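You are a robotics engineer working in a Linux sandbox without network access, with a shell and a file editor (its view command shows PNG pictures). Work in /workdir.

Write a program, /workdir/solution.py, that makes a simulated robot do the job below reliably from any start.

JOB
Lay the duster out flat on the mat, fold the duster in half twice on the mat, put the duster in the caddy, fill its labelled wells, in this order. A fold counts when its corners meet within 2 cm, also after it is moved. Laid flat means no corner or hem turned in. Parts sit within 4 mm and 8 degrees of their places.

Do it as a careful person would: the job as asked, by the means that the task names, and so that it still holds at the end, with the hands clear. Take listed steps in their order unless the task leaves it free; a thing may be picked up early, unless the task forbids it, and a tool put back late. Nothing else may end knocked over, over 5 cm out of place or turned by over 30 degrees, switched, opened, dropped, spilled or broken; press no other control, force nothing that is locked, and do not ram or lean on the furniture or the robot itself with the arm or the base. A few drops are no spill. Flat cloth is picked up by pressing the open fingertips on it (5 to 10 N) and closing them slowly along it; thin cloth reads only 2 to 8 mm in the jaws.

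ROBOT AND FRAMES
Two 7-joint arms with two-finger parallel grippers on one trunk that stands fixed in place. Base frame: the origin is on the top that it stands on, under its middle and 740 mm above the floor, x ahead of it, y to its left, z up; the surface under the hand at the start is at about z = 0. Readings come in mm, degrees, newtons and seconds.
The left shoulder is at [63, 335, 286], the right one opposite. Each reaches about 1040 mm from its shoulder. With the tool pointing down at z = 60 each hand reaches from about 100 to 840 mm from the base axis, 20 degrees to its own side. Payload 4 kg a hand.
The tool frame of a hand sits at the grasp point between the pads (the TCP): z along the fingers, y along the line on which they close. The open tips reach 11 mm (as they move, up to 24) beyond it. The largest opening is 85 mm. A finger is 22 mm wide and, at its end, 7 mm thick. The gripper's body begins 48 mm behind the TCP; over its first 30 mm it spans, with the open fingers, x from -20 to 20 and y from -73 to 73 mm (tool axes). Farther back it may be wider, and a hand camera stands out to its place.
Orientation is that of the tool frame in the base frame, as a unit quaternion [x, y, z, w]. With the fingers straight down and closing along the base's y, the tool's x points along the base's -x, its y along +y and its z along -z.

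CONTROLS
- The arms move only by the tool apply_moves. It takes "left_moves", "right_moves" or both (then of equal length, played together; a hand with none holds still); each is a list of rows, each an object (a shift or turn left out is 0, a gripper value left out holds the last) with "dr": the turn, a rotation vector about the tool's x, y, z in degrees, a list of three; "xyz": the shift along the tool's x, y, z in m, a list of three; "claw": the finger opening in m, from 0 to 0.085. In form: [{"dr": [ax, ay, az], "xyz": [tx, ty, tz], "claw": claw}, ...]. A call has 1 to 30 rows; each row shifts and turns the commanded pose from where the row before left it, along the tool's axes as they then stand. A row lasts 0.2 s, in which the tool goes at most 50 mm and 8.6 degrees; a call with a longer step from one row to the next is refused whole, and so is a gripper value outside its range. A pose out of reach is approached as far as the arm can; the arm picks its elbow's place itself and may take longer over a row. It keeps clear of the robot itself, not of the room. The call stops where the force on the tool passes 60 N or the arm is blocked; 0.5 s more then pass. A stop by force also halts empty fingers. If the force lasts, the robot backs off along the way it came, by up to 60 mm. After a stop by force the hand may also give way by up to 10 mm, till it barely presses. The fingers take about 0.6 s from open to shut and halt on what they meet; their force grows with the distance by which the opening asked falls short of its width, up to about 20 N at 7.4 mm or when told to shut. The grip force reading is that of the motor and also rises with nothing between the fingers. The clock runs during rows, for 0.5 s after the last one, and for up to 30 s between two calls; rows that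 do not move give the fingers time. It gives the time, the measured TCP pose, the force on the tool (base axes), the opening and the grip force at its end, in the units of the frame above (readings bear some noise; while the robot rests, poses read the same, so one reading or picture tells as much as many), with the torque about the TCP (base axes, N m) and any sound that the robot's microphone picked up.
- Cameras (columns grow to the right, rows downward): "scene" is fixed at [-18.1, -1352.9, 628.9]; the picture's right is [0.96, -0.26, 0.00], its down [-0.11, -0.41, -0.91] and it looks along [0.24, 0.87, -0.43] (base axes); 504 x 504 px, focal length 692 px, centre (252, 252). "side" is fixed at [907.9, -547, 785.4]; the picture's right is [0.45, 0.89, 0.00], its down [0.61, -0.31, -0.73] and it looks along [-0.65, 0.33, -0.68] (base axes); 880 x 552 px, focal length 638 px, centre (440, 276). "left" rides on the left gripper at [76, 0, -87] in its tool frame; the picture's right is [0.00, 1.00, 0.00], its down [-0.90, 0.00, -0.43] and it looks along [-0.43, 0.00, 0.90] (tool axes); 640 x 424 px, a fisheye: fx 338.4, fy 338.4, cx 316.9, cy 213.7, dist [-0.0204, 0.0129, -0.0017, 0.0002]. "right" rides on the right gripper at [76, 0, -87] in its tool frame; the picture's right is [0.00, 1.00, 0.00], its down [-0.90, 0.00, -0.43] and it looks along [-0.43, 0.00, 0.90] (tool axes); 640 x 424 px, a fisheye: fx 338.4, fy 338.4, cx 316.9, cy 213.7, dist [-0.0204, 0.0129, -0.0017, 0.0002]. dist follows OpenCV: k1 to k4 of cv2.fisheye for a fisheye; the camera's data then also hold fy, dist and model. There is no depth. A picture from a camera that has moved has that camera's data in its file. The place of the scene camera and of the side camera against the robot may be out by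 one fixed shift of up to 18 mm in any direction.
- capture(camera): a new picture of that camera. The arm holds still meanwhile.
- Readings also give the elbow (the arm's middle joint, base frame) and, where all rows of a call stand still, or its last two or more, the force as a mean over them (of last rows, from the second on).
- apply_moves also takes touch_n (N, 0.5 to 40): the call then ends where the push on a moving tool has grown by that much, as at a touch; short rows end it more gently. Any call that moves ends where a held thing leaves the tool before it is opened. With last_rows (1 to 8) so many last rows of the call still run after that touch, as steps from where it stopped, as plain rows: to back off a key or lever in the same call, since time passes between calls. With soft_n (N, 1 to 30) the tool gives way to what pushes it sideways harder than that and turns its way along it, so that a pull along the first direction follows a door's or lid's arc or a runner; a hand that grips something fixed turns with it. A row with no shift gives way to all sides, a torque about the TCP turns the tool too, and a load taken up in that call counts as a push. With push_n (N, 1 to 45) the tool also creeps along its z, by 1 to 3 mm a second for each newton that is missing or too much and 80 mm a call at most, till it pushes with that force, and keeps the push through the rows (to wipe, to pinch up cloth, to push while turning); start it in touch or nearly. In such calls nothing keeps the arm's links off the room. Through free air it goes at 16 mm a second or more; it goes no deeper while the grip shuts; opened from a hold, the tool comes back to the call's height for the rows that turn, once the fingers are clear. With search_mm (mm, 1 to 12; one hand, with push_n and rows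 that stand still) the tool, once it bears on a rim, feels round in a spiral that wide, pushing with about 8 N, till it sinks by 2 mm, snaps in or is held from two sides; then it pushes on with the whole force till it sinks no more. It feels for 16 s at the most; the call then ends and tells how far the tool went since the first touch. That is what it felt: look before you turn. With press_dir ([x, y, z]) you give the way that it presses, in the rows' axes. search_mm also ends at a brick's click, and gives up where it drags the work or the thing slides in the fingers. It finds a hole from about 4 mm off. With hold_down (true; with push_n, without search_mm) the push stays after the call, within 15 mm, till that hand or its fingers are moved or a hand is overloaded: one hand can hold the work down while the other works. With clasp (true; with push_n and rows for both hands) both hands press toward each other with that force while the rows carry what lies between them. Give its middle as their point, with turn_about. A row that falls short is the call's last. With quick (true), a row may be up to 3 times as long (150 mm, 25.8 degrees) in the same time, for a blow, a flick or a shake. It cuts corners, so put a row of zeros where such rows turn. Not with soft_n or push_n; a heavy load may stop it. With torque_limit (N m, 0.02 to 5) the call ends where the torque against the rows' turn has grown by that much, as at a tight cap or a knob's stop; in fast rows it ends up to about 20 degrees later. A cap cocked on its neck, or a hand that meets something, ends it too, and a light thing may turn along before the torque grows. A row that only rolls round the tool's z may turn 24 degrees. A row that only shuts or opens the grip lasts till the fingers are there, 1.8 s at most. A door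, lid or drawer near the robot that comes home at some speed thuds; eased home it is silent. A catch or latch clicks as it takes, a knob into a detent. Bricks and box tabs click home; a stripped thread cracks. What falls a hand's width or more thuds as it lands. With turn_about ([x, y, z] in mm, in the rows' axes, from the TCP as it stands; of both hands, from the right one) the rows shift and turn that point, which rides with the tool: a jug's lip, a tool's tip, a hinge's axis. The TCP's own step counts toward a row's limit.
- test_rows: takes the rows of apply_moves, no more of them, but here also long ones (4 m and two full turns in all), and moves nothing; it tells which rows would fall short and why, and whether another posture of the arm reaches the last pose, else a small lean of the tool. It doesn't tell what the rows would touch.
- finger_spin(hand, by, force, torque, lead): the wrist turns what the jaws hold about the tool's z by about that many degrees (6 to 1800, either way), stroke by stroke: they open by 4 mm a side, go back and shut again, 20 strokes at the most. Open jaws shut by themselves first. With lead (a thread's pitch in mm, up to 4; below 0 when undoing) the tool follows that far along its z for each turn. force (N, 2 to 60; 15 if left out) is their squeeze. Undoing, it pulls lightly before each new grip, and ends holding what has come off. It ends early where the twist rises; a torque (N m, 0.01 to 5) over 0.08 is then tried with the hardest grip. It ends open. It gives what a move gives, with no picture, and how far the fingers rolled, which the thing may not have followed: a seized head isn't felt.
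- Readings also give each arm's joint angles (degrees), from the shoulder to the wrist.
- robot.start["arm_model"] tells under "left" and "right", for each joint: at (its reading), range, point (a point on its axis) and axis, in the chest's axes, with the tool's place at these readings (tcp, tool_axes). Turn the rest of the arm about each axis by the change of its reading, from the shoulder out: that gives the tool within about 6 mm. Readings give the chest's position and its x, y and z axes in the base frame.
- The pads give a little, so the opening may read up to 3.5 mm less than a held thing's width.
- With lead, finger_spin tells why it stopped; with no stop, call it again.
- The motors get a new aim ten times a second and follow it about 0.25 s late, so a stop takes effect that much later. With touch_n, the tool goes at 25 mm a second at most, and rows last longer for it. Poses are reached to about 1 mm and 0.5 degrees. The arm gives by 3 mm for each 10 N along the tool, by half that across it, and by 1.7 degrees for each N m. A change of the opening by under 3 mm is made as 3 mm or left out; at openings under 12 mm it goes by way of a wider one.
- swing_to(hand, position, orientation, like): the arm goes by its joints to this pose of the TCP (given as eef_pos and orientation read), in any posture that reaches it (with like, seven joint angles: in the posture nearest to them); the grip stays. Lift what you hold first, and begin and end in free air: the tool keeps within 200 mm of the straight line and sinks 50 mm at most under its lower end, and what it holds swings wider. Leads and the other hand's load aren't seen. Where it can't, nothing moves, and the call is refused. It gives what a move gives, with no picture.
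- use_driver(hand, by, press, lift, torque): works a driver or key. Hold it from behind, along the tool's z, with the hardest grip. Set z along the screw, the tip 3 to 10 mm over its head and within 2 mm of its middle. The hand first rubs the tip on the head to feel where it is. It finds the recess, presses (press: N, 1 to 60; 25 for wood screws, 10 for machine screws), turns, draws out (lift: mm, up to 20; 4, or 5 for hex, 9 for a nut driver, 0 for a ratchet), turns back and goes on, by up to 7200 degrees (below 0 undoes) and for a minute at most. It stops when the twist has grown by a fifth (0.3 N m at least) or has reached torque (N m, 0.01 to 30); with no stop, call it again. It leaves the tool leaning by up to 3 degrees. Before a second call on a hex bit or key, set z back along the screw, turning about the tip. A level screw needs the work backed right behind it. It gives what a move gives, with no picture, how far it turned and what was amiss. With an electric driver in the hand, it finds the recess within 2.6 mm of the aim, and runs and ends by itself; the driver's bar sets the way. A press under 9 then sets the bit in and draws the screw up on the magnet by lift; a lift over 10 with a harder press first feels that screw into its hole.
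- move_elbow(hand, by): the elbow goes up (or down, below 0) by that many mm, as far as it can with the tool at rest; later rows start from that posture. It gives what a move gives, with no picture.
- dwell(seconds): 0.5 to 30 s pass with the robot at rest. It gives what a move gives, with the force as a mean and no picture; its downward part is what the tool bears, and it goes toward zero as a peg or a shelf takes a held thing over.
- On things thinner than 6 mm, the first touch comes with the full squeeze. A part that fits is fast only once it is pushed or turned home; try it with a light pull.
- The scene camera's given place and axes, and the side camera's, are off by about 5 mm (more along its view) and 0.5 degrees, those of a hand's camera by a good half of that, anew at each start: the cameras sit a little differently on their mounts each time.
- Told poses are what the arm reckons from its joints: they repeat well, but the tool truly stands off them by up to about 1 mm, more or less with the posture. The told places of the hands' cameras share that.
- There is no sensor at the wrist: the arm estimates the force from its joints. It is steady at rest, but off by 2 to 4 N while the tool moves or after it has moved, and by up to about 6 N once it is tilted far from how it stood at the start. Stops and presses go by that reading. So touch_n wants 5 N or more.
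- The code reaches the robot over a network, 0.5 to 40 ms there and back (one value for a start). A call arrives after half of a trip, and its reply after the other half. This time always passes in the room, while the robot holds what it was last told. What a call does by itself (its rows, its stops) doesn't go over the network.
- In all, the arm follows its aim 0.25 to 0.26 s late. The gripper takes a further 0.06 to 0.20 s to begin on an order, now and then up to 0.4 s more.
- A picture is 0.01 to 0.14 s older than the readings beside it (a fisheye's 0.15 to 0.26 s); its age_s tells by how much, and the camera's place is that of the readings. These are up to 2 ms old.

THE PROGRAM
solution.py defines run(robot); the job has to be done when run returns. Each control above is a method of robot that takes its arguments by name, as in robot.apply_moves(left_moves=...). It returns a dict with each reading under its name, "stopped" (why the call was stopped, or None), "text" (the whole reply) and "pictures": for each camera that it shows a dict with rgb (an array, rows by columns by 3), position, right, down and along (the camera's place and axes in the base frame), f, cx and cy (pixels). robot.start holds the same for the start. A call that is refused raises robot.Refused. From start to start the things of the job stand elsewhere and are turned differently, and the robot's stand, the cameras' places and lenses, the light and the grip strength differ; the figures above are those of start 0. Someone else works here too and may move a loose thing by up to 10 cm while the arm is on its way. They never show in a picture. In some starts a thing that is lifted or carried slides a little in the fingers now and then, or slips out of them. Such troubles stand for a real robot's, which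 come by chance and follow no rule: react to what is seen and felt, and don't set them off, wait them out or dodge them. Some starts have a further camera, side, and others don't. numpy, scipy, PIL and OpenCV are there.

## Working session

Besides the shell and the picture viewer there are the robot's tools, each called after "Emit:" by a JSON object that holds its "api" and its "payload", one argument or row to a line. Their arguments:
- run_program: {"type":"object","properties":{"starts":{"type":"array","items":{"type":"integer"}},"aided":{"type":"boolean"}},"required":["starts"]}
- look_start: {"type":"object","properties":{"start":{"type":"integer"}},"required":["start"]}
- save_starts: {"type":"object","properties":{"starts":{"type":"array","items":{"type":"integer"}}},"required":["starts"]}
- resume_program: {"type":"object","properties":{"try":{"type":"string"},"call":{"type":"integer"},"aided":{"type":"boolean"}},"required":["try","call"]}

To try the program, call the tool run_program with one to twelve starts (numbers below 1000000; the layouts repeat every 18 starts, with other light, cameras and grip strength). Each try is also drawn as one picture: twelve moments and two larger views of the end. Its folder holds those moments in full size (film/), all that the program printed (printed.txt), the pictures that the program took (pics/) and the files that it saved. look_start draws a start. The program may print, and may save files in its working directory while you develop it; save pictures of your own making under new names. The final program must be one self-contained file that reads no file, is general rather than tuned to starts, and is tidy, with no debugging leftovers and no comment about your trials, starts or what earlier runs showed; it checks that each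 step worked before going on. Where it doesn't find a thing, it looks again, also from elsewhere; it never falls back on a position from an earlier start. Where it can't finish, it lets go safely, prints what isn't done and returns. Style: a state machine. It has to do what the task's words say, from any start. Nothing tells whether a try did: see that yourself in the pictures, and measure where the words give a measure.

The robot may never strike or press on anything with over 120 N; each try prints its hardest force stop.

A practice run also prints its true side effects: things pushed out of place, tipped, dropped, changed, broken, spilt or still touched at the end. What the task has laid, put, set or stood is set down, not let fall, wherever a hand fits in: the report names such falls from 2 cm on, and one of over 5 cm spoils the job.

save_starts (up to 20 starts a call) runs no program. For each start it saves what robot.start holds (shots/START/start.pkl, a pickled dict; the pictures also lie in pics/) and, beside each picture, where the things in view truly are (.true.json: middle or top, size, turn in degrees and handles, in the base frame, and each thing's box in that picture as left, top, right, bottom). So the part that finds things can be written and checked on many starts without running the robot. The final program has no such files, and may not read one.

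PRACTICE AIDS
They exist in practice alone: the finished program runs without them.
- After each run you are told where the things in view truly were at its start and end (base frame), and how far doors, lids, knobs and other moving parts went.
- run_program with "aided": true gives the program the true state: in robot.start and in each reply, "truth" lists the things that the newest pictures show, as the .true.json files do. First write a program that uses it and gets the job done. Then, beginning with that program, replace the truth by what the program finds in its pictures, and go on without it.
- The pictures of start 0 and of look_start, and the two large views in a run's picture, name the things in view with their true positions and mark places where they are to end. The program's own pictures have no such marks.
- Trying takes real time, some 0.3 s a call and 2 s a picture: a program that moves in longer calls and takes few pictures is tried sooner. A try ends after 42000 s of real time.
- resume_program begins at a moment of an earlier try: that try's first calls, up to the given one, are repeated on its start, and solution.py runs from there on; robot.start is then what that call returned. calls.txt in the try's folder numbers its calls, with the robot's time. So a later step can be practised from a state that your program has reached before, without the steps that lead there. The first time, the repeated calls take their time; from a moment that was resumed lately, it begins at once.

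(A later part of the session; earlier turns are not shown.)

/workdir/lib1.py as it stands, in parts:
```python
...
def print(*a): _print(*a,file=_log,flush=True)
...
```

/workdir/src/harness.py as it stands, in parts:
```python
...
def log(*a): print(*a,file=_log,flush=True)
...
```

Emit:
{"api": "run_program", "payload": {
  "starts": [107,108,109,110,111,112,113,114,115,116,117,118],
  "aided": true
}}

```text
start 107: the program ran to its end; ended at 292 s after 147 calls; force stops 0; side effects: none; picture: runs/177_start107/film.png
truly, at the start (base frame, mm): duster middle [392.0, -500.0, 17.0], its own corners [[250.0, -464.0, 12.0], [342.0, -644.0, 5.0], [488.0, -576.0, 5.0], [424.0, -358.0, 5.0]], 35% lying open; mat top [110.0, -103.0, 2.0], turned 45.0 degrees; caddy top [391.0, -498.0, 4.0], turned 26.0 degrees; caddy middle [426.0, -481.0, 13.0], turned -64.0 degrees; tool oil dropper middle [174.0, -446.0, 54.0], turned -126.0 degrees; polish tin middle [429.0, -174.0, 23.0], turned 28.0 degrees; grease stick middle [225.0, -372.0, 40.0], turned 145.0 degrees; round brush middle [353.0, -272.0, 53.0], turned -18.0 degrees; deep twenty-four socket middle [584.0, -682.0, 33.0], turned -57.0 degrees; spark plug socket middle [641.0, -624.0, 32.0], turned -66.0 degrees; short thirty-two socket middle [524.0, -744.0, 19.0], turned 151.0 degrees; drive adaptor middle [705.0, -565.0, 20.0], turned -58.0 degrees; tall socket extension middle [638.0, -740.0, 63.0], turned -75.0 degrees
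truly, at the end (base frame, mm): duster middle [402.0, -498.0, 9.0], its own corners [[455.0, -381.0, 7.0], [458.0, -386.0, 8.0], [442.0, -393.0, 11.0], [450.0, -389.0, 5.0]], 27% lying open; mat top [110.0, -103.0, 2.0], turned 45.0 degrees; caddy top [394.0, -495.0, 4.0], turned 25.0 degrees; caddy middle [430.0, -478.0, 13.0], turned -65.0 degrees; tool oil dropper middle [591.0, -147.0, 54.0], turned -151.0 degrees; polish tin middle [714.0, -331.0, 23.0], turned 28.0 degrees; grease stick middle [646.0, -195.0, 40.0], turned -95.0 degrees; round brush middle [697.0, -246.0, 53.0], turned -18.0 degrees; deep twenty-four socket middle [584.0, -682.0, 33.0], turned -57.0 degrees; short thirty-two socket middle [524.0, -744.0, 19.0], turned 151.0 degrees; spark plug socket middle [641.0, -624.0, 32.0], turned -66.0 degrees; tall socket extension middle [638.0, -740.0, 63.0], turned -75.0 degrees; drive adaptor middle [705.0, -565.0, 20.0], turned -58.0 degrees; deep eighteen socket middle [576.0, -797.0, 33.0], turned 165.0 degrees; deep twenty-seven socket middle [698.0, -679.0, 33.0], turned -60.0 degrees; short twenty-four socket middle [756.0, -619.0, 19.0], turned 175.0 degrees
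The job is done.

start 108: the program ran to its end; ended at 559 s after 266 calls; force stops 0; side effects: none; picture: runs/177_start108/film.png
truly, at the start (base frame, mm): duster middle [408.0, -481.0, 17.0], its own corners [[262.0, -501.0, 12.0], [414.0, -634.0, 5.0], [525.0, -516.0, 5.0], [384.0, -338.0, 5.0]], 34% lying open; mat top [110.0, -103.0, 2.0], turned 45.0 degrees; caddy top [405.0, -480.0, 4.0], turned 48.0 degrees; caddy middle [432.0, -451.0, 13.0], turned -42.0 degrees; tool oil dropper middle [211.0, -404.0, 54.0], turned 60.0 degrees; polish tin middle [324.0, -250.0, 24.0], turned -98.0 degrees; grease stick middle [433.0, -179.0, 40.0], turned -55.0 degrees; round brush middle [310.0, -349.0, 53.0], turned -49.0 degrees; deep twenty-four socket middle [584.0, -682.0, 33.0], turned -57.0 degrees; spark plug socket middle [641.0, -624.0, 32.0], turned -66.0 degrees; short thirty-two socket middle [524.0, -744.0, 19.0], turned 151.0 degrees; tall socket extension middle [638.0, -740.0, 63.0], turned -75.0 degrees; drive adaptor middle [705.0, -565.0, 20.0], turned -58.0 degrees; deep eighteen socket middle [576.0, -797.0, 33.0], turned 165.0 degrees; deep twenty-seven socket middle [698.0, -679.0, 33.0], turned -60.0 degrees; short twenty-four socket middle [756.0, -619.0, 19.0], turned 175.0 degrees
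truly, at the end (base frame, mm): duster middle [411.0, -476.0, 9.0], its own corners [[415.0, -349.0, 6.0], [416.0, -352.0, 8.0], [410.0, -358.0, 11.0], [409.0, -358.0, 5.0]], 26% lying open; mat top [110.0, -103.0, 2.0], turned 45.0 degrees; caddy top [409.0, -477.0, 4.0], turned 47.0 degrees; caddy middle [435.0, -448.0, 13.0], turned -43.0 degrees; tool oil dropper middle [647.0, -194.0, 54.0], turned -165.0 degrees; polish tin middle [572.0, -154.0, 26.0], turned -107.0 degrees; grease stick middle [716.0, -331.0, 40.0], turned -55.0 degrees; round brush middle [682.0, -264.0, 53.0], turned -49.0 degrees; deep twenty-four socket middle [584.0, -682.0, 33.0], turned -57.0 degrees; spark plug socket middle [641.0, -624.0, 32.0], turned -66.0 degrees; short thirty-two socket middle [524.0, -744.0, 19.0], turned 151.0 degrees; drive adaptor middle [705.0, -565.0, 20.0], turned -58.0 degrees; tall socket extension middle [638.0, -740.0, 63.0], turned -75.0 degrees; deep eighteen socket middle [576.0, -797.0, 33.0], turned 165.0 degrees; deep twenty-seven socket middle [698.0, -679.0, 33.0], turned -60.0 degrees; short twenty-four socket middle [756.0, -619.0, 19.0], turned 175.0 degrees
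park: a move was stopped: stopped in row 17 (right hand): the held thing left the tool; the commanded pose is now the measured one
The job is done.

start 109: the program ran to its end; ended at 345 s after 176 calls; force stops 0; side effects: none; picture: runs/177_start109/film.png
truly, at the start (base frame, mm): duster middle [382.0, -490.0, 17.0], its own corners [[236.0, -496.0, 12.0], [374.0, -643.0, 5.0], [495.0, -536.0, 5.0], [372.0, -345.0, 5.0]], 35% lying open; caddy top [380.0, -489.0, 4.0], turned 42.0 degrees; caddy middle [409.0, -463.0, 13.0], turned -48.0 degrees; tool oil dropper middle [330.0, -268.0, 54.0], turned 175.0 degrees; polish tin middle [479.0, -222.0, 23.0], turned -167.0 degrees; grease stick middle [225.0, -404.0, 40.0], turned 19.0 degrees; round brush middle [272.0, -333.0, 53.0], turned -34.0 degrees; spark plug socket middle [641.0, -623.0, 32.0], turned -66.0 degrees; deep twenty-four socket middle [585.0, -682.0, 33.0], turned -57.0 degrees; tall socket extension middle [639.0, -740.0, 63.0], turned -75.0 degrees; drive adaptor middle [705.0, -565.0, 20.0], turned -58.0 degrees; short thirty-two socket middle [524.0, -744.0, 19.0], turned 151.0 degrees; deep twenty-seven socket middle [699.0, -679.0, 33.0], turned -60.0 degrees; deep eighteen socket middle [576.0, -797.0, 33.0], turned 165.0 degrees; short twenty-four socket middle [756.0, -619.0, 19.0], turned 175.0 degrees
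truly, at the end (base frame, mm): duster middle [387.0, -481.0, 9.0], its own corners [[402.0, -356.0, 6.0], [402.0, -357.0, 7.0], [400.0, -365.0, 10.0], [395.0, -365.0, 5.0]], 26% lying open; mat top [110.0, -103.0, 2.0], turned 45.0 degrees; caddy top [385.0, -483.0, 4.0], turned 41.0 degrees; caddy middle [415.0, -458.0, 13.0], turned -49.0 degrees; tool oil dropper middle [698.0, -247.0, 54.0], turned 175.0 degrees; polish tin middle [714.0, -332.0, 23.0], turned -167.0 degrees; grease stick middle [595.0, -146.0, 40.0], turned 156.0 degrees; round brush middle [645.0, -196.0, 53.0], turned -64.0 degrees; deep twenty-four socket middle [585.0, -682.0, 33.0], turned -57.0 degrees; spark plug socket middle [641.0, -623.0, 32.0], turned -66.0 degrees; short thirty-two socket middle [524.0, -744.0, 19.0], turned 151.0 degrees; tall socket extension middle [639.0, -740.0, 63.0], turned -75.0 degrees; drive adaptor middle [705.0, -565.0, 20.0], turned -58.0 degrees; deep eighteen socket middle [576.0, -797.0, 33.0], turned 165.0 degrees; deep twenty-seven socket middle [699.0, -679.0, 33.0], turned -60.0 degrees
park: a move was stopped: stopped in row 3 (right hand): the held thing left the tool; the commanded pose is now the measured one
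The job is done.

start 110: the program ran to its end; ended at 478 s after 241 calls; force stops 0; side effects: none; picture: runs/177_start110/film.png
truly, at the start (base frame, mm): duster middle [370.0, -532.0, 17.0], its own corners [[224.0, -544.0, 12.0], [368.0, -685.0, 5.0], [484.0, -574.0, 5.0], [354.0, -387.0, 5.0]], 35% lying open; mat top [110.0, -103.0, 2.0], turned 45.0 degrees; caddy top [368.0, -531.0, 4.0], turned 44.0 degrees; caddy middle [396.0, -504.0, 13.0], turned -46.0 degrees; tool oil dropper middle [241.0, -413.0, 54.0], turned 10.0 degrees; polish tin middle [388.0, -252.0, 23.0], turned 132.0 degrees; grease stick middle [215.0, -357.0, 40.0], turned 127.0 degrees; round brush middle [288.0, -325.0, 53.0], turned -67.0 degrees; spark plug socket middle [641.0, -623.0, 32.0], turned -66.0 degrees; deep twenty-four socket middle [585.0, -682.0, 33.0], turned -57.0 degrees; short thirty-two socket middle [524.0, -744.0, 19.0], turned 151.0 degrees; drive adaptor middle [705.0, -565.0, 20.0], turned -58.0 degrees
truly, at the end (base frame, mm): duster middle [370.0, -524.0, 9.0], its own corners [[365.0, -394.0, 6.0], [379.0, -399.0, 7.0], [366.0, -412.0, 13.0], [378.0, -406.0, 5.0]], 26% lying open; mat top [110.0, -103.0, 2.0], turned 45.0 degrees; caddy top [368.0, -531.0, 4.0], turned 44.0 degrees; caddy middle [396.0, -504.0, 13.0], turned -46.0 degrees; tool oil dropper middle [646.0, -201.0, 54.0], turned 161.0 degrees; polish tin middle [714.0, -338.0, 23.0], turned 132.0 degrees; grease stick middle [595.0, -149.0, 40.0], turned -113.0 degrees; round brush middle [696.0, -252.0, 53.0], turned -67.0 degrees; deep twenty-four socket middle [585.0, -682.0, 33.0], turned -57.0 degrees; short thirty-two socket middle [524.0,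 -744.0, 19.0], turned 151.0 degrees; spark plug socket middle [641.0, -623.0, 32.0], turned -66.0 degrees; tall socket extension middle [639.0, -740.0, 63.0], turned -75.0 degrees; deep eighteen socket middle [576.0, -797.0, 33.0], turned 165.0 degrees; drive adaptor middle [705.0, -565.0, 20.0], turned -58.0 degrees; deep twenty-seven socket middle [699.0, -679.0, 33.0], turned -60.0 degrees
fold_once: the duster does not rise evenly
fold_once: the duster does not rise evenly
fold_once: the duster does not rise evenly
The job is done.

start 111: the program ran to its end; ended at 369 s after 180 calls; force stops 0; side effects: none; picture: runs/177_start111/film.png
truly, at the start (base frame, mm): duster middle [456.0, -515.0, 17.0], its own corners [[326.0, -582.0, 12.0], [513.0, -657.0, 5.0], [578.0, -510.0, 5.0], [387.0, -388.0, 5.0]], 35% lying open; mat top [110.0, -103.0, 2.0], turned 45.0 degrees; caddy top [454.0, -515.0, 4.0], turned 67.0 degrees; caddy middle [469.0, -479.0, 13.0], turned -23.0 degrees; tool oil dropper middle [194.0, -448.0, 54.0], turned -1.0 degrees; polish tin middle [360.0, -206.0, 24.0], turned 28.0 degrees; grease stick middle [229.0, -393.0, 40.0], turned -55.0 degrees; round brush middle [353.0, -293.0, 53.0], turned -21.0 degrees; deep twenty-four socket middle [584.0, -682.0, 33.0], turned -57.0 degrees; short thirty-two socket middle [524.0, -744.0, 19.0], turned 151.0 degrees; tall socket extension middle [638.0, -740.0, 63.0], turned -75.0 degrees; spark plug socket middle [641.0, -624.0, 32.0], turned -66.0 degrees; deep eighteen socket middle [576.0, -797.0, 33.0], turned 165.0 degrees; deep twenty-seven socket middle [698.0, -679.0, 33.0], turned -60.0 degrees; drive adaptor middle [705.0, -565.0, 20.0], turned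 -58.0 degrees; short twenty-four socket middle [756.0, -619.0, 19.0], turned 175.0 degrees
truly, at the end (base frame, mm): duster middle [455.0, -513.0, 9.0], its own corners [[415.0, -394.0, 7.0], [422.0, -392.0, 6.0], [418.0, -402.0, 13.0], [418.0, -402.0, 5.0]], 27% lying open; mat top [110.0, -103.0, 2.0], turned 45.0 degrees; caddy top [454.0, -515.0, 4.0], turned 67.0 degrees; caddy middle [469.0, -479.0, 13.0], turned -23.0 degrees; tool oil dropper middle [578.0, -129.0, 54.0], turned -31.0 degrees; polish tin middle [691.0, -323.0, 23.0], turned 37.0 degrees; grease stick middle [630.0, -178.0, 40.0], turned -51.0 degrees; round brush middle [680.0, -229.0, 53.0], turned -21.0 degrees; deep twenty-four socket middle [584.0, -682.0, 33.0], turned -57.0 degrees; spark plug socket middle [641.0, -624.0, 32.0], turned -66.0 degrees; short thirty-two socket middle [524.0, -744.0, 19.0], turned 151.0 degrees; tall socket extension middle [638.0, -740.0, 63.0], turned -75.0 degrees; drive adaptor middle [705.0, -565.0, 20.0], turned -58.0 degrees; deep eighteen socket middle [576.0, -797.0, 33.0], turned 165.0 degrees; deep twenty-seven socket middle [698.0, -679.0, 33.0], turned -60.0 degrees; short twenty-four socket middle [756.0, -619.0, 19.0], turned 175.0 degrees
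park: a move was stopped: stopped in row 20 (right hand): the held thing left the tool; the commanded pose is now the measured one
park: a move was stopped: stopped in row 12 (right hand): the held thing left the tool; the commanded pose is now the measured one
The job is done.

start 112: the program ran to its end; ended at 318 s after 151 calls; force stops 0; side effects: none; picture: runs/177_start112/film.png
truly, at the start (base frame, mm): duster middle [392.0, -526.0, 17.0], its own corners [[246.0, -512.0, 12.0], [364.0, -676.0, 5.0], [498.0, -587.0, 5.0], [402.0, -381.0, 5.0]], 34% lying open; mat top [110.0, -103.0, 2.0], turned 45.0 degrees; caddy top [390.0, -525.0, 4.0], turned 34.0 degrees; caddy middle [423.0, -503.0, 13.0], turned -56.0 degrees; tool oil dropper middle [174.0, -436.0, 54.0], turned -32.0 degrees; polish tin middle [396.0, -255.0, 23.0], turned 71.0 degrees; grease stick middle [266.0, -404.0, 40.0], turned 110.0 degrees; round brush middle [287.0, -322.0, 53.0], turned -50.0 degrees; deep twenty-four socket middle [584.0, -682.0, 33.0], turned -57.0 degrees; short thirty-two socket middle [524.0, -744.0, 19.0], turned 151.0 degrees; tall socket extension middle [638.0, -740.0, 63.0], turned -75.0 degrees; spark plug socket middle [641.0, -624.0, 32.0], turned -66.0 degrees; deep eighteen socket middle [576.0, -797.0, 33.0], turned 165.0 degrees; deep twenty-seven socket middle [698.0, -679.0, 33.0], turned -60.0 degrees; drive adaptor middle [705.0, -565.0, 20.0], turned -58.0 degrees
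truly, at the end (base frame, mm): duster middle [402.0, -518.0, 9.0], its own corners [[435.0, -393.0, 7.0], [440.0, -400.0, 8.0], [428.0, -407.0, 12.0], [431.0, -402.0, 5.0]], 27% lying open; mat top [110.0, -103.0, 2.0], turned 45.0 degrees; caddy top [393.0, -523.0, 4.0], turned 34.0 degrees; caddy middle [425.0, -501.0, 13.0], turned -56.0 degrees; tool oil dropper middle [629.0, -178.0, 54.0], turned 178.0 degrees; polish tin middle [715.0, -330.0, 23.0], turned 70.0 degrees; grease stick middle [698.0, -245.0, 40.0], turned 114.0 degrees; round brush middle [633.0, -258.0, 53.0], turned -41.0 degrees; deep twenty-four socket middle [584.0, -682.0, 33.0], turned -57.0 degrees; short thirty-two socket middle [524.0, -744.0, 19.0], turned 151.0 degrees; spark plug socket middle [641.0, -624.0, 32.0], turned -66.0 degrees; tall socket extension middle [638.0, -740.0, 63.0], turned -75.0 degrees; deep eighteen socket middle [576.0, -797.0, 33.0], turned 165.0 degrees; drive adaptor middle [705.0, -565.0, 20.0], turned -58.0 degrees; deep twenty-seven socket middle [698.0, -679.0, 33.0], turned -60.0 degrees; short twenty-four socket middle [756.0, -619.0, 19.0], turned 175.0 degrees
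park: a move was stopped: stopped in row 21 (right hand): the held thing left the tool; the commanded pose is now the measured one
The job is done.

start 113: the program ran to its end; ended at 296 s after 151 calls; force stops 0; side effects: none; picture: runs/177_start113/film.png
truly, at the start (base frame, mm): duster middle [466.0, -448.0, 17.0], its own corners [[320.0, -467.0, 12.0], [471.0, -601.0, 5.0], [582.0, -484.0, 5.0], [443.0, -305.0, 5.0]], 35% lying open; mat top [110.0, -103.0, 2.0], turned 45.0 degrees; caddy top [464.0, -447.0, 4.0], turned 47.0 degrees; caddy middle [490.0, -419.0, 13.0], turned -43.0 degrees; tool oil dropper middle [228.0, -455.0, 54.0], turned -172.0 degrees; polish tin middle [323.0, -252.0, 24.0], turned -44.0 degrees; grease stick middle [263.0, -380.0, 40.0], turned 171.0 degrees; round brush middle [295.0, -304.0, 53.0], turned -50.0 degrees; deep twenty-four socket middle [585.0, -682.0, 33.0], turned -57.0 degrees; spark plug socket middle [641.0, -623.0, 32.0], turned -66.0 degrees; short thirty-two socket middle [524.0, -744.0, 19.0], turned 151.0 degrees; tall socket extension middle [639.0, -740.0, 63.0], turned -75.0 degrees; drive adaptor middle [705.0, -565.0, 20.0], turned -58.0 degrees; deep twenty-seven socket middle [699.0, -679.0, 33.0], turned -60.0 degrees; deep eighteen socket middle [576.0, -797.0, 33.0], turned 165.0 degrees; short twenty-four socket middle [756.0, -619.0, 19.0], turned 175.0 degrees
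truly, at the end (base frame, mm): duster middle [463.0, -442.0, 9.0], its own corners [[461.0, -314.0, 7.0], [464.0, -319.0, 8.0], [462.0, -327.0, 11.0], [460.0, -323.0, 5.0]], 26% lying open; mat top [110.0, -103.0, 2.0], turned 45.0 degrees; caddy top [462.0, -445.0, 4.0], turned 47.0 degrees; caddy middle [488.0, -417.0, 13.0], turned -43.0 degrees; tool oil dropper middle [597.0, -145.0, 54.0], turned -172.0 degrees; polish tin middle [716.0, -331.0, 23.0], turned -44.0 degrees; grease stick middle [648.0, -197.0, 40.0], turned 141.0 degrees; round brush middle [690.0, -246.0, 53.0], turned -54.0 degrees; spark plug socket middle [641.0, -623.0, 32.0], turned -66.0 degrees; deep twenty-four socket middle [585.0, -682.0, 33.0], turned -57.0 degrees; drive adaptor middle [705.0, -565.0, 20.0], turned -58.0 degrees; short thirty-two socket middle [524.0, -744.0, 19.0], turned 151.0 degrees; tall socket extension middle [639.0, -740.0, 63.0], turned -75.0 degrees; deep twenty-seven socket middle [699.0, -679.0, 33.0], turned -60.0 degrees; short twenty-four socket middle [756.0, -619.0, 19.0], turned 175.0 degrees; deep eighteen socket middle [576.0, -797.0, 33.0], turned 165.0 degrees
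The job is done.

start 114: the program ran to its end; ended at 306 s after 147 calls; force stops 0; side effects: none; picture: runs/177_start114/film.png
truly, at the start (base frame, mm): duster middle [397.0, -514.0, 17.0], its own corners [[255.0, -551.0, 12.0], [421.0, -664.0, 5.0], [517.0, -535.0, 5.0], [356.0, -374.0, 5.0]], 35% lying open; mat top [110.0, -103.0, 2.0], turned 45.0 degrees; caddy top [394.0, -513.0, 4.0], turned 54.0 degrees; caddy middle [417.0, -481.0, 13.0], turned -36.0 degrees; tool oil dropper middle [256.0, -383.0, 54.0], turned 10.0 degrees; polish tin middle [415.0, -163.0, 24.0], turned 163.0 degrees; grease stick middle [164.0, -302.0, 42.0], turned 2.0 degrees; round brush middle [323.0, -303.0, 53.0], turned -28.0 degrees; deep twenty-four socket middle [584.0, -682.0, 33.0], turned -57.0 degrees; short thirty-two socket middle [524.0, -744.0, 19.0], turned 151.0 degrees; spark plug socket middle [641.0, -624.0, 32.0], turned -66.0 degrees; tall socket extension middle [638.0, -740.0, 63.0], turned -75.0 degrees; deep eighteen socket middle [576.0, -797.0, 33.0], turned 165.0 degrees; deep twenty-seven socket middle [698.0, -679.0, 33.0], turned -60.0 degrees; drive adaptor middle [705.0, -565.0, 20.0], turned -58.0 degrees; short twenty-four socket middle [756.0, -619.0, 19.0], turned 175.0 degrees
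truly, at the end (base frame, mm): duster middle [396.0, -509.0, 9.0], its own corners [[379.0, -384.0, 7.0], [379.0, -384.0, 8.0], [376.0, -392.0, 11.0], [380.0, -395.0, 5.0]], 27% lying open; mat top [110.0, -103.0, 2.0], turned 45.0 degrees; caddy top [394.0, -513.0, 4.0], turned 54.0 degrees; caddy middle [417.0, -481.0, 13.0], turned -36.0 degrees; tool oil dropper middle [648.0, -198.0, 54.0], turned 9.0 degrees; polish tin middle [715.0, -332.0, 23.0], turned 161.0 degrees; grease stick middle [595.0, -147.0, 40.0], turned 107.0 degrees; round brush middle [699.0, -249.0, 53.0], turned -29.0 degrees; deep twenty-four socket middle [584.0, -682.0, 33.0], turned -57.0 degrees; short thirty-two socket middle [524.0, -744.0, 19.0], turned 151.0 degrees; spark plug socket middle [641.0, -624.0, 32.0], turned -66.0 degrees; tall socket extension middle [638.0, -740.0, 63.0], turned -75.0 degrees; deep eighteen socket middle [576.0, -797.0, 33.0], turned 165.0 degrees; drive adaptor middle [705.0, -565.0, 20.0], turned -58.0 degrees; deep twenty-seven socket middle [698.0, -679.0, 33.0], turned -60.0 degrees; short twenty-four socket middle [756.0, -619.0, 19.0], turned 175.0 degrees
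The job is done.

start 115: the program ran to its end; ended at 349 s after 172 calls; force stops 0; side effects: none; picture: runs/177_start115/film.png
truly, at the start (base frame, mm): duster middle [437.0, -494.0, 17.0], its own corners [[291.0, -505.0, 12.0], [434.0, -647.0, 5.0], [551.0, -537.0, 5.0], [423.0, -349.0, 5.0]], 35% lying open; mat top [110.0, -103.0, 2.0], turned 45.0 degrees; caddy top [435.0, -493.0, 4.0], turned 44.0 degrees; caddy middle [463.0, -466.0, 13.0], turned -46.0 degrees; tool oil dropper middle [218.0, -432.0, 54.0], turned 139.0 degrees; polish tin middle [372.0, -196.0, 24.0], turned -146.0 degrees; grease stick middle [393.0, -261.0, 40.0], turned 37.0 degrees; round brush middle [272.0, -324.0, 53.0], turned -59.0 degrees; deep twenty-four socket middle [585.0, -682.0, 33.0], turned -57.0 degrees; spark plug socket middle [641.0, -623.0, 32.0], turned -66.0 degrees; tall socket extension middle [639.0, -740.0, 63.0], turned -75.0 degrees; short thirty-two socket middle [524.0, -744.0, 19.0], turned 151.0 degrees; drive adaptor middle [705.0, -565.0, 20.0], turned -58.0 degrees; deep twenty-seven socket middle [699.0, -679.0, 33.0], turned -60.0 degrees; deep eighteen socket middle [576.0, -797.0, 33.0], turned 165.0 degrees; short twenty-four socket middle [756.0, -619.0, 19.0], turned 175.0 degrees
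truly, at the end (base frame, mm): duster middle [437.0, -491.0, 9.0], its own corners [[447.0, -364.0, 7.0], [450.0, -367.0, 9.0], [444.0, -375.0, 11.0], [442.0, -373.0, 5.0]], 27% lying open; mat top [110.0, -103.0, 2.0], turned 45.0 degrees; caddy top [435.0, -493.0, 4.0], turned 44.0 degrees; caddy middle [463.0, -466.0, 13.0], turned -46.0 degrees; tool oil dropper middle [595.0, -146.0, 54.0], turned -71.0 degrees; polish tin middle [714.0, -331.0, 23.0], turned -143.0 degrees; grease stick middle [698.0, -246.0, 40.0], turned 37.0 degrees; round brush middle [646.0, -195.0, 53.0], turned -75.0 degrees; deep twenty-four socket middle [585.0, -682.0, 33.0], turned -57.0 degrees; spark plug socket middle [641.0, -623.0, 32.0], turned -66.0 degrees; short thirty-two socket middle [524.0, -744.0, 19.0], turned 151.0 degrees; drive adaptor middle [705.0, -565.0, 20.0], turned -58.0 degrees; tall socket extension middle [639.0, -740.0, 63.0], turned -75.0 degrees; deep eighteen socket middle [576.0, -797.0, 33.0], turned 165.0 degrees; deep twenty-seven socket middle [699.0, -679.0, 33.0], turned -60.0 degrees; short twenty-four socket middle [756.0, -619.0, 19.0], turned 175.0 degrees
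fold_once: the duster does not rise evenly
The job is done.

start 116: the program ran to its end; ended at 363 s after 184 calls; force stops 0; side effects: none; picture: runs/177_start116/film.png
truly, at the start (base frame, mm): duster middle [383.0, -504.0, 17.0], its own corners [[239.0, -530.0, 12.0], [396.0, -656.0, 5.0], [501.0, -534.0, 5.0], [354.0, -361.0, 5.0]], 35% lying open; mat top [110.0, -103.0, 2.0], turned 45.0 degrees; caddy top [381.0, -503.0, 4.0], turned 50.0 degrees; caddy middle [406.0, -473.0, 13.0], turned -40.0 degrees; tool oil dropper middle [200.0, -438.0, 54.0], turned -49.0 degrees; polish tin middle [222.0, -360.0, 23.0], turned 78.0 degrees; grease stick middle [164.0, -401.0, 40.0], turned -56.0 degrees; round brush middle [325.0, -264.0, 53.0], turned -43.0 degrees; deep twenty-four socket middle [584.0, -682.0, 33.0], turned -57.0 degrees; short thirty-two socket middle [524.0, -744.0, 19.0], turned 151.0 degrees; spark plug socket middle [641.0, -624.0, 32.0], turned -66.0 degrees; tall socket extension middle [638.0, -740.0, 63.0], turned -75.0 degrees; deep eighteen socket middle [576.0, -797.0, 33.0], turned 165.0 degrees
truly, at the end (base frame, mm): duster middle [378.0, -497.0, 9.0], its own corners [[376.0, -369.0, 7.0], [376.0, -374.0, 9.0], [371.0, -379.0, 12.0], [372.0, -378.0, 5.0]], 26% lying open; mat top [110.0, -103.0, 2.0], turned 45.0 degrees; caddy top [378.0, -499.0, 4.0], turned 50.0 degrees; caddy middle [403.0, -470.0, 13.0], turned -40.0 degrees; tool oil dropper middle [630.0, -179.0, 54.0], turned -45.0 degrees; polish tin middle [679.0, -261.0, 23.0], turned -161.0 degrees; grease stick middle [576.0, -127.0, 40.0], turned 154.0 degrees; round brush middle [717.0, -332.0, 53.0], turned -55.0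 degrees; deep twenty-four socket middle [584.0, -682.0, 33.0], turned -57.0 degrees; short thirty-two socket middle [524.0, -744.0, 19.0], turned 151.0 degrees; spark plug socket middle [641.0, -624.0, 32.0], turned -66.0 degrees; tall socket extension middle [638.0, -740.0, 63.0], turned -75.0 degrees; deep eighteen socket middle [576.0, -797.0, 33.0], turned 165.0 degrees; drive adaptor middle [705.0, -565.0, 20.0], turned -58.0 degrees; deep twenty-seven socket middle [698.0, -679.0, 33.0], turned -60.0 degrees
park: a move was stopped: stopped in row 13 (right hand): the held thing left the tool; the commanded pose is now the measured one
park: a move was stopped: stopped in row 6 (right hand): the held thing left the tool; the commanded pose is now the measured one
The job is done.

start 117: the program ran to its end; ended at 281 s after 144 calls; force stops 0; side effects: none; picture: runs/177_start117/film.png
truly, at the start (base frame, mm): duster middle [409.0, -511.0, 17.0], its own corners [[263.0, -524.0, 12.0], [407.0, -664.0, 5.0], [523.0, -552.0, 5.0], [393.0, -367.0, 5.0]], 35% lying open; mat top [110.0, -103.0, 2.0], turned 45.0 degrees; caddy top [407.0, -510.0, 4.0], turned 45.0 degrees; caddy middle [434.0, -483.0, 13.0], turned -45.0 degrees; tool oil dropper middle [206.0, -420.0, 54.0], turned -105.0 degrees; polish tin middle [362.0, -257.0, 23.0], turned 96.0 degrees; grease stick middle [258.0, -356.0, 40.0], turned -135.0 degrees; round brush middle [316.0, -374.0, 53.0], turned -57.0 degrees; deep twenty-four socket middle [584.0, -682.0, 33.0], turned -57.0 degrees; short thirty-two socket middle [524.0, -744.0, 19.0], turned 151.0 degrees; spark plug socket middle [641.0, -624.0, 32.0], turned -66.0 degrees; tall socket extension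 middle [638.0, -740.0, 63.0], turned -75.0 degrees; deep eighteen socket middle [576.0, -797.0, 33.0], turned 165.0 degrees; deep twenty-seven socket middle [698.0, -679.0, 33.0], turned -60.0 degrees; drive adaptor middle [705.0, -565.0, 20.0], turned -58.0 degrees; short twenty-four socket middle [756.0, -619.0, 19.0], turned 175.0 degrees
truly, at the end (base frame, mm): duster middle [413.0, -505.0, 9.0], its own corners [[422.0, -376.0, 7.0], [425.0, -383.0, 11.0], [419.0, -390.0, 13.0], [419.0, -384.0, 5.0]], 26% lying open; mat top [110.0, -103.0, 2.0], turned 45.0 degrees; caddy top [407.0, -510.0, 4.0], turned 45.0 degrees; caddy middle [434.0, -483.0, 13.0], turned -45.0 degrees; tool oil dropper middle [595.0, -146.0, 54.0], turned -89.0 degrees; polish tin middle [714.0, -332.0, 23.0], turned 97.0 degrees; grease stick middle [646.0, -197.0, 40.0], turned -150.0 degrees; round brush middle [697.0, -248.0, 53.0], turned -57.0 degrees; deep twenty-four socket middle [584.0, -682.0, 33.0], turned -57.0 degrees; short thirty-two socket middle [524.0, -744.0, 19.0], turned 151.0 degrees; spark plug socket middle [641.0, -624.0, 32.0], turned -66.0 degrees; tall socket extension middle [638.0, -740.0, 63.0], turned -75.0 degrees; drive adaptor middle [705.0, -565.0, 20.0], turned -58.0 degrees; deep eighteen socket middle [576.0, -797.0, 33.0], turned 165.0 degrees; deep twenty-seven socket middle [698.0, -679.0, 33.0], turned -60.0 degrees; short twenty-four socket middle [756.0, -619.0, 19.0], turned 175.0 degrees
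The job is done.

start 118: the program ran to its end; ended at 273 s after 139 calls; force stops 0; side effects: none; picture: runs/177_start118/film.png
truly, at the start (base frame, mm): duster middle [475.0, -422.0, 17.0], its own corners [[329.0, -411.0, 12.0], [450.0, -572.0, 5.0], [582.0, -480.0, 5.0], [482.0, -276.0, 5.0]], 34% lying open; mat top [110.0, -103.0, 2.0], turned 45.0 degrees; caddy top [473.0, -420.0, 4.0], turned 36.0 degrees; caddy middle [505.0, -398.0, 13.0], turned -54.0 degrees; tool oil dropper middle [239.0, -440.0, 54.0], turned -92.0 degrees; polish tin middle [356.0, -237.0, 23.0], turned -18.0 degrees; grease stick middle [458.0, -188.0, 40.0], turned -69.0 degrees; round brush middle [283.0, -365.0, 53.0], turned -75.0 degrees; deep twenty-four socket middle [584.0, -682.0, 33.0], turned -57.0 degrees; spark plug socket middle [641.0, -624.0, 32.0], turned -66.0 degrees; short thirty-two socket middle [524.0, -744.0, 19.0], turned 151.0 degrees; tall socket extension middle [638.0, -740.0, 63.0], turned -75.0 degrees; deep eighteen socket middle [576.0, -797.0, 33.0], turned 165.0 degrees; deep twenty-seven socket middle [698.0, -679.0, 33.0], turned -60.0 degrees; drive adaptor middle [705.0, -565.0, 20.0], turned -58.0 degrees; short twenty-four socket middle [756.0, -619.0, 19.0], turned 175.0 degrees
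truly, at the end (base frame, mm): duster middle [479.0, -419.0, 9.0], its own corners [[498.0, -290.0, 7.0], [507.0, -298.0, 7.0], [493.0, -308.0, 15.0], [501.0, -301.0, 5.0]], 27% lying open; mat top [110.0, -103.0, 2.0], turned 45.0 degrees; caddy top [473.0, -420.0, 4.0], turned 35.0 degrees; caddy middle [505.0, -397.0, 13.0], turned -55.0 degrees; tool oil dropper middle [577.0, -129.0, 54.0], turned -92.0 degrees; polish tin middle [678.0, -265.0, 23.0], turned -34.0 degrees; grease stick middle [730.0, -316.0, 40.0], turned -70.0 degrees; round brush middle [627.0, -180.0, 53.0], turned -90.0 degrees; spark plug socket middle [641.0, -624.0, 32.0], turned -66.0 degrees; deep twenty-four socket middle [584.0, -682.0, 33.0], turned -57.0 degrees; drive adaptor middle [705.0, -565.0, 20.0], turned -58.0 degrees; short thirty-two socket middle [524.0, -744.0, 19.0], turned 151.0 degrees; tall socket extension middle [638.0, -740.0, 63.0], turned -75.0 degrees; deep twenty-seven socket middle [698.0, -679.0, 33.0], turned -60.0 degrees; short twenty-four socket middle [756.0, -619.0, 19.0], turned 175.0 degrees; deep eighteen socket middle [576.0, -797.0, 33.0], turned 165.0 degrees
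The job is done.
```

```bash
cd /workdir; python res.py 177 | cut -c1-320; python f12.py 177 | cut -c1-130
```

```text
177_start107 wells 0 mat A[-11, 63] [[-4,1,1],[4,6,5],[8,8,-2]] 14/14 end [[1,5,1],[17,-1,4],[9,2,-2]] 18/18
177_start108 wells 1 <park#27 row 17 (right hand): the held thing left the> mat A[-11, 64] [[3,0,2],[3,-1,4],[11,7,-1]] 12/12 end [[2,2,2],[10,2,5],[11,2,-1]] 11/11
177_start109 wells 0 <park#37 row 3 (right hand): the held thing left the > mat A[-10, 59] [[-2,0,2],[2,5,6],[10,10,0]] 16/16 end [[1,1,1],[8,5,4],[12,2,-1]] 11/11
177_start110 wells 0 <fold_once#87 the duster does not rise evenly> mat A[-5, 66] [[-7,10,3],[9,9,10],[2,23,-1]] 23/23 end [[-6,14,1],[12,14,7],[0,18,-1]] 18/19
177_start111 wells 0 <park#12 row 20 (right hand): the held thing left the> <park#43 row 12 (right hand): the held thing left the> mat A[-4, 52] [[-6,2,-1],[0,5,6],[6,11,-2]] 15/15 end [[-6,4,-1],[4,8,6],[4,8,-2]] 11/13
177_start112 wells 0 <park#25 row 21 (right hand): the held thing left the> mat A[-10, 61] [[-4,3,0],[4,3,6],[8,8,-2]] 13/13 end [[2,8,1],[15,5,5],[9,3,-2]] 16/16
177_start113 wells 0 mat A[-8, 59] [[1,-1,1],[4,3,4],[9,11,-1]] 14/14 end [[1,6,1],[8,10,4],[7,6,-2]] 13/14
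177_start114 wells 0 mat A[-11, 57] [[-2,-1,2],[2,0,4],[10,10,-1]] 17/17 end [[0,0,1],[8,3,4],[8,8,-2]] 11/11
177_start115 wells 0 <fold_once#88 the duster does not rise evenly> mat A[-12, 64] [[-1,0,2],[4,2,5],[10,10,-2]] 15/16 end [[0,4,2],[10,6,4],[10,3,-2]] 11/12
177_start116 wells 0 <park#12 row 13 (right hand): the held thing left the> <park#45 row 6 (right hand): the held thing left the > mat A[-17, 69] [[6,2,1],[4,-3,3],[11,8,-2]] 13/14 end [[4,4,2],[11,4,5],[9,4,-2]] 11/12
177_start117 wells 0 mat A[-11, 59] [[1,0,2],[5,0,4],[8,9,-2]] 12/12 end [[3,7,4],[12,7,6],[8,3,-2]] 14/16
177_start118 wells 0 mat A[-9, 54] [[-7,7,-1],[5,7,7],[5,10,-4]] 13/14 end [[-1,12,0],[16,9,8],[6,9,-2]] 19/20
177_107  pin  12.9 -33.5 2.3 hang [-5,18,-29] lay [-12,19,-22] free [-39,34,3] z 3 [-7,-9] 
177_114  pin  10.9 -33.3 1.9 hang [-2,13,-36] lay [-14,16,-31] free [-14,35,3] z 5 [-9,-10] 
177_116  pin  14.0 -31.3 2.4 hang [0,9,-43] lay [-16,16,-33] free [-23,18,3] z 3 [-12,-9] 
177_112  pin  15.4 -31.0 2.3 hang [-6,11,-39] lay [-19,17,-30] free [-23,34,3] z 3 [-7,-8] 
177_118  pin  12.2 -30.9 2.2 hang [1,8,-41] lay [-13,17,-33] free [-21,40,3] z 4 [-7,-11] 
177_111  pin  17.3 -30.7 1.9 hang [-17,13,-36] lay [-28,19,-25] free [-30,32,3] z 6 [-7,-11] 
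177_115  pin  12.2 -30.5 2.4 hang [-2,15,-36] lay [-15,16,-33] free [-14,28,3] z 5 [-10,-11] 
177_113  pin  11.9 -29.9 2.6 hang [2,10,-41] lay [-14,15,-34] free [-11,35,3] z 7 [-10,-10] 
177_110  pin  14.8 -29.0 2.4 hang [-4,14,-40] lay [-18,17,-33] free [-19,42,3] z 5 [-14,-39] ***
177_117  pin  10.9 -27.4 2.4 hang [-4,5,-42] lay [-17,16,-31] free [-26,42,3] z 5 [-9,-9] 
177_109  pin  18.7 -22.7 2.6 hang [-15,10,-33] lay [-26,14,-23] free [-31,24,4] z 5 [-9,-9] 
177_108  pin  17.7 -12.7 3.6 hang [2,10,-36] lay [-13,11,-33] free [-35,33,3] z 3 [-11,-7] 
```

```bash
cd /workdir; cat > f13.py <<'EOF'
import sys,re,glob,numpy as np,os
f=lambda v: str(np.round(v).astype(int).tolist()).replace(' ','')
sk=lambda a,d:(a[1]+d[1]-a[0]+d[0])/2
for d in sorted(sum((glob.glob(f'runs/{a}_*') for a in sys.argv[1:]),[])):
    on=False
    for l in open(d+'/log.txt'):
        if l.startswith('=='):
            if on and len(C)==2:
                seen=sk(T[2],T[3])-sk(T[0],T[1]) if len(T)==4 else np.nan
                print(d[5:].replace('start',''),'L %4.1f'%(P[1]-(C[0][0,1]+C[0][3,1])/2),G,'seen %5.1f true %5.1f'%(seen,sk(C[1][0],C[1][3])-sk(C[0][0],C[0][3])),'dA',f((C[1]-C[0])[0,:2]),'dD',f((C[1]-C[0])[3,:2]),'BC %4.1f'%((C[1]-C[0])[1:3,1].mean()),'hang',H,'->',f((c[0]-c[3])[:2])+f((c[1]-c[2])[:2]) if 'align' in l else 'abort')
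            on=l.startswith('== fold_once'); C=[]; T=[]; g=0; G=[]; H=''; p=None
        m=re.search(r'own (\[\[.*\]\]) D',l)
        if m:
            c=np.array(eval(m[1]))
            if on and p is not None and p[2]>200 and not H: H=f(c[0]-c[3])
        if not on: continue
        if 'capture left' in l: C.append(c)
        m=re.search(r'cloth_tip \[(.*)\]',l)
        if m: T.append(np.array(list(map(float,m[1].split()))))
        m=re.search(r' l \[(.*?)\].*gap=(\S+)',l)
        if m:
            p=np.array(list(map(float,m[1].split())))
            if g>20>float(m[2]): P=p; G.append(float(m[2]))
            g=float(m[2])
EOF
python f13.py 167 175 177
```

```text
167_72 L -1.2 [2.0] seen   0.5 true   1.5 dA [15,39] dD [20,-41] BC -3.5 hang [-10,-8,-3] -> [-7,-10][-7,-7]
167_75 L -2.5 [2.3] seen  -2.1 true  -2.5 dA [15,41] dD [15,-46] BC -4.0 hang [-10,-7,-3] -> [-10,-9][-6,-9]
167_79 L -3.9 [2.0] seen   7.2 true   5.5 dA [8,45] dD [17,-43] BC -4.5 hang [-19,6,32] -> [-20,26][-21,-7]
167_80 L -2.5 [2.3] seen  -0.7 true  -1.5 dA [14,39] dD [18,-46] BC -5.0 hang [-9,-13,0] -> [-8,-6][-9,-5]
167_88 L -3.2 [2.4] seen   0.5 true  -4.5 dA [19,38] dD [19,-47] BC -2.0 hang [-15,-15,-3] -> [-12,-18][-10,-5]
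167_89 L  0.8 [2.3] seen  -1.9 true   0.5 dA [15,41] dD [17,-42] BC -2.0 hang [-10,-15,-3] -> [-9,-7][-9,-3]
167_90 L -4.9 [1.5, 2.2] seen  20.3 true  21.5 dA [3,53] dD [24,-31] BC -8.0 hang  -> abort
167_90 L -3.1 [1.9] seen   9.8 true   8.5 dA [7,44] dD [17,-37] BC -3.0 hang  -> abort
167_90 L -2.6 [3.7] seen   5.2 true   3.5 dA [10,42] dD [17,-42] BC -2.5 hang [-22,7,24] -> [-20,-6][-11,-10]
167_91 L -2.2 [2.3] seen  -3.8 true  -3.5 dA [14,39] dD [16,-48] BC -1.0 hang [-7,-6,-3] -> [-8,-9][-7,-10]
167_92 L -1.4 [2.4] seen   0.8 true   0.5 dA [15,38] dD [21,-43] BC -5.5 hang [-11,-7,-1] -> [-8,-8][-7,-8]
167_93 L -3.9 [2.7] seen   0.1 true  -0.5 dA [15,37] dD [19,-42] BC -2.5 hang [-11,-12,8] -> [-12,4][-13,-5]
167_94 L -2.9 [2.2] seen  -5.4 true  -5.0 dA [17,37] dD [18,-48] BC -2.5 hang [-10,-10,-3] -> [-8,-8][-8,-11]
175_100 L -2.9 [3.5] seen  -7.2 true  -7.5 dA [18,33] dD [15,-45] BC -0.5 hang [-7,-4,1] -> [-8,-4][-8,-8]
175_100 L -179.8 [4.1] seen  -9.4 true -41.5 dA [15,-46] dD [14,-36] BC 37.5 hang  -> abort
175_100 L -182.8 [2.0] seen  -9.2 true -39.0 dA [8,-41] dD [7,-36] BC 32.0 hang  -> abort
175_100 L -184.3 [4.9] seen -12.6 true -42.0 dA [6,-46] dD [5,-37] BC 31.5 hang  -> abort
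175_100 L -182.3 [4.3] seen -11.3 true -44.5 dA [11,-46] dD [9,-41] BC 31.0 hang  -> abort
175_100 L -183.5 [2.3] seen  -4.4 true -40.0 dA [14,-41] dD [13,-38] BC 32.0 hang [-353,-1,2] -> [-357,-5][-357,-6]
175_101 L  0.4 [2.0] seen   3.1 true   3.0 dA [10,43] dD [17,-44] BC -2.0 hang [-8,-3,-4] -> [-8,-10][-6,-11]
175_102 L -2.0 [2.5] seen  -1.2 true  -2.0 dA [14,39] dD [17,-46] BC -2.0 hang [-10,-10,-2] -> [-7,-9][-7,-8]
175_103 L  2.2 [2.3] seen  -2.0 true  -2.0 dA [16,43] dD [15,-46] BC  1.0 hang [-9,-19,-6] -> [-24,-20][-8,-9]
175_104 L  0.4 [2.4] seen   2.1 true  -1.0 dA [13,40] dD [15,-44] BC -1.0 hang [-15,-8,-2] -> [-8,-11][-6,-10]
175_105 L  1.3 [2.4] seen   4.8 true   5.0 dA [11,43] dD [18,-40] BC -2.0 hang  -> abort
175_105 L  0.2 [2.4] seen  -3.1 true  -2.5 dA [14,39] dD [15,-45] BC  1.5 hang [-9,-12,-2] -> [-7,-9][-6,-8]
175_106 L -2.7 [2.3] seen  -1.9 true  -6.0 dA [19,39] dD [16,-48] BC  1.5 hang [-9,-17,1] -> [-7,-6][-7,-7]
175_95 L -0.3 [1.9] seen   0.6 true  -1.0 dA [17,41] dD [19,-45] BC -1.0 hang [-8,-9,-4] -> [-7,-9][-8,-8]
175_96 L  1.6 [2.9] seen  -3.5 true  -3.0 dA [14,38] dD [14,-44] BC  2.5 hang [-13,-19,-2] -> [-22,-23][-5,-8]
175_97 L  1.9 [1.9] seen   1.8 true   1.5 dA [15,44] dD [16,-42] BC  2.0 hang [-7,-11,-2] -> [-6,-10][-7,-9]
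175_98 L  0.4 [2.0] seen   0.6 true   0.5 dA [15,41] dD [19,-44] BC  0.0 hang [-11,-6,0] -> [-5,-8][-6,-9]
175_99 L -1.6 [2.5] seen   0.8 true   0.0 dA [9,37] dD [15,-43] BC -2.0 hang [-12,-6,0] -> [-10,-9][-9,-7]
177_107 L  0.0 [2.3] seen  -1.2 true  -0.5 dA [14,41] dD [17,-45] BC -0.5 hang [-11,-6,-3] -> [-7,-9][-9,-10]
177_108 L  0.5 [3.2] seen  -2.9 true  -3.5 dA [18,41] dD [16,-46] BC  2.0 hang [-12,-6,1] -> [-11,-7][-7,-5]
177_109 L  1.8 [4.5] seen  -1.2 true   0.0 dA [17,41] dD [18,-42] BC  0.5 hang [-10,-2,-2] -> [-9,-9][-11,-9]
177_110 L  0.6 [2.4] seen   7.7 true   5.0 dA [14,44] dD [21,-41] BC -4.0 hang  -> abort
177_110 L  4.3 [5.2] seen   5.2 true   3.5 dA [10,41] dD [16,-40] BC -2.0 hang  -> abort
177_110 L  3.4 [2.8] seen   7.5 true   6.0 dA [15,44] dD [21,-38] BC  0.0 hang  -> abort
177_110 L  3.3 [2.4] seen   4.3 true   3.0 dA [12,44] dD [16,-42] BC -0.5 hang [-27,-16,-2] -> [-14,-39][-4,-12]
177_111 L -1.2 [1.9] seen  -3.8 true  -5.0 dA [11,38] dD [12,-49] BC  1.0 hang [-8,-19,-3] -> [-7,-11][-5,-7]
177_112 L  0.0 [2.3] seen  -1.5 true  -0.5 dA [14,40] dD [17,-44] BC  0.0 hang [-8,-5,-3] -> [-7,-8][-5,-11]
177_113 L  0.0 [1.9] seen   nan true   1.0 dA [15,43] dD [17,-43] BC -2.5 hang [-16,-14,-1] -> [-10,-10][-6,-9]
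177_114 L -2.5 [1.9] seen  -1.0 true  -1.0 dA [12,39] dD [18,-47] BC -4.0 hang [-17,-21,1] -> [-9,-10][-6,-10]
177_115 L  0.2 [2.4] seen   5.1 true   4.5 dA [16,44] dD [24,-43] BC -4.0 hang  -> abort
177_115 L  1.9 [2.4] seen   0.1 true   0.0 dA [17,44] dD [16,-43] BC  4.0 hang [-16,-8,-1] -> [-10,-11][-8,-10]
177_116 L  0.5 [2.4] seen   2.2 true   1.0 dA [12,38] dD [17,-41] BC -0.5 hang [-17,-5,1] -> [-12,-9][-11,-12]
177_117 L  0.3 [2.4] seen  -1.6 true   0.0 dA [15,41] dD [18,-44] BC -0.5 hang [-11,-9,-2] -> [-9,-9][-7,-9]
177_118 L -1.3 [2.2] seen  -0.1 true   0.5 dA [7,40] dD [13,-45] BC -1.5 hang [-8,-4,-3] -> [-7,-11][-5,-4]
```

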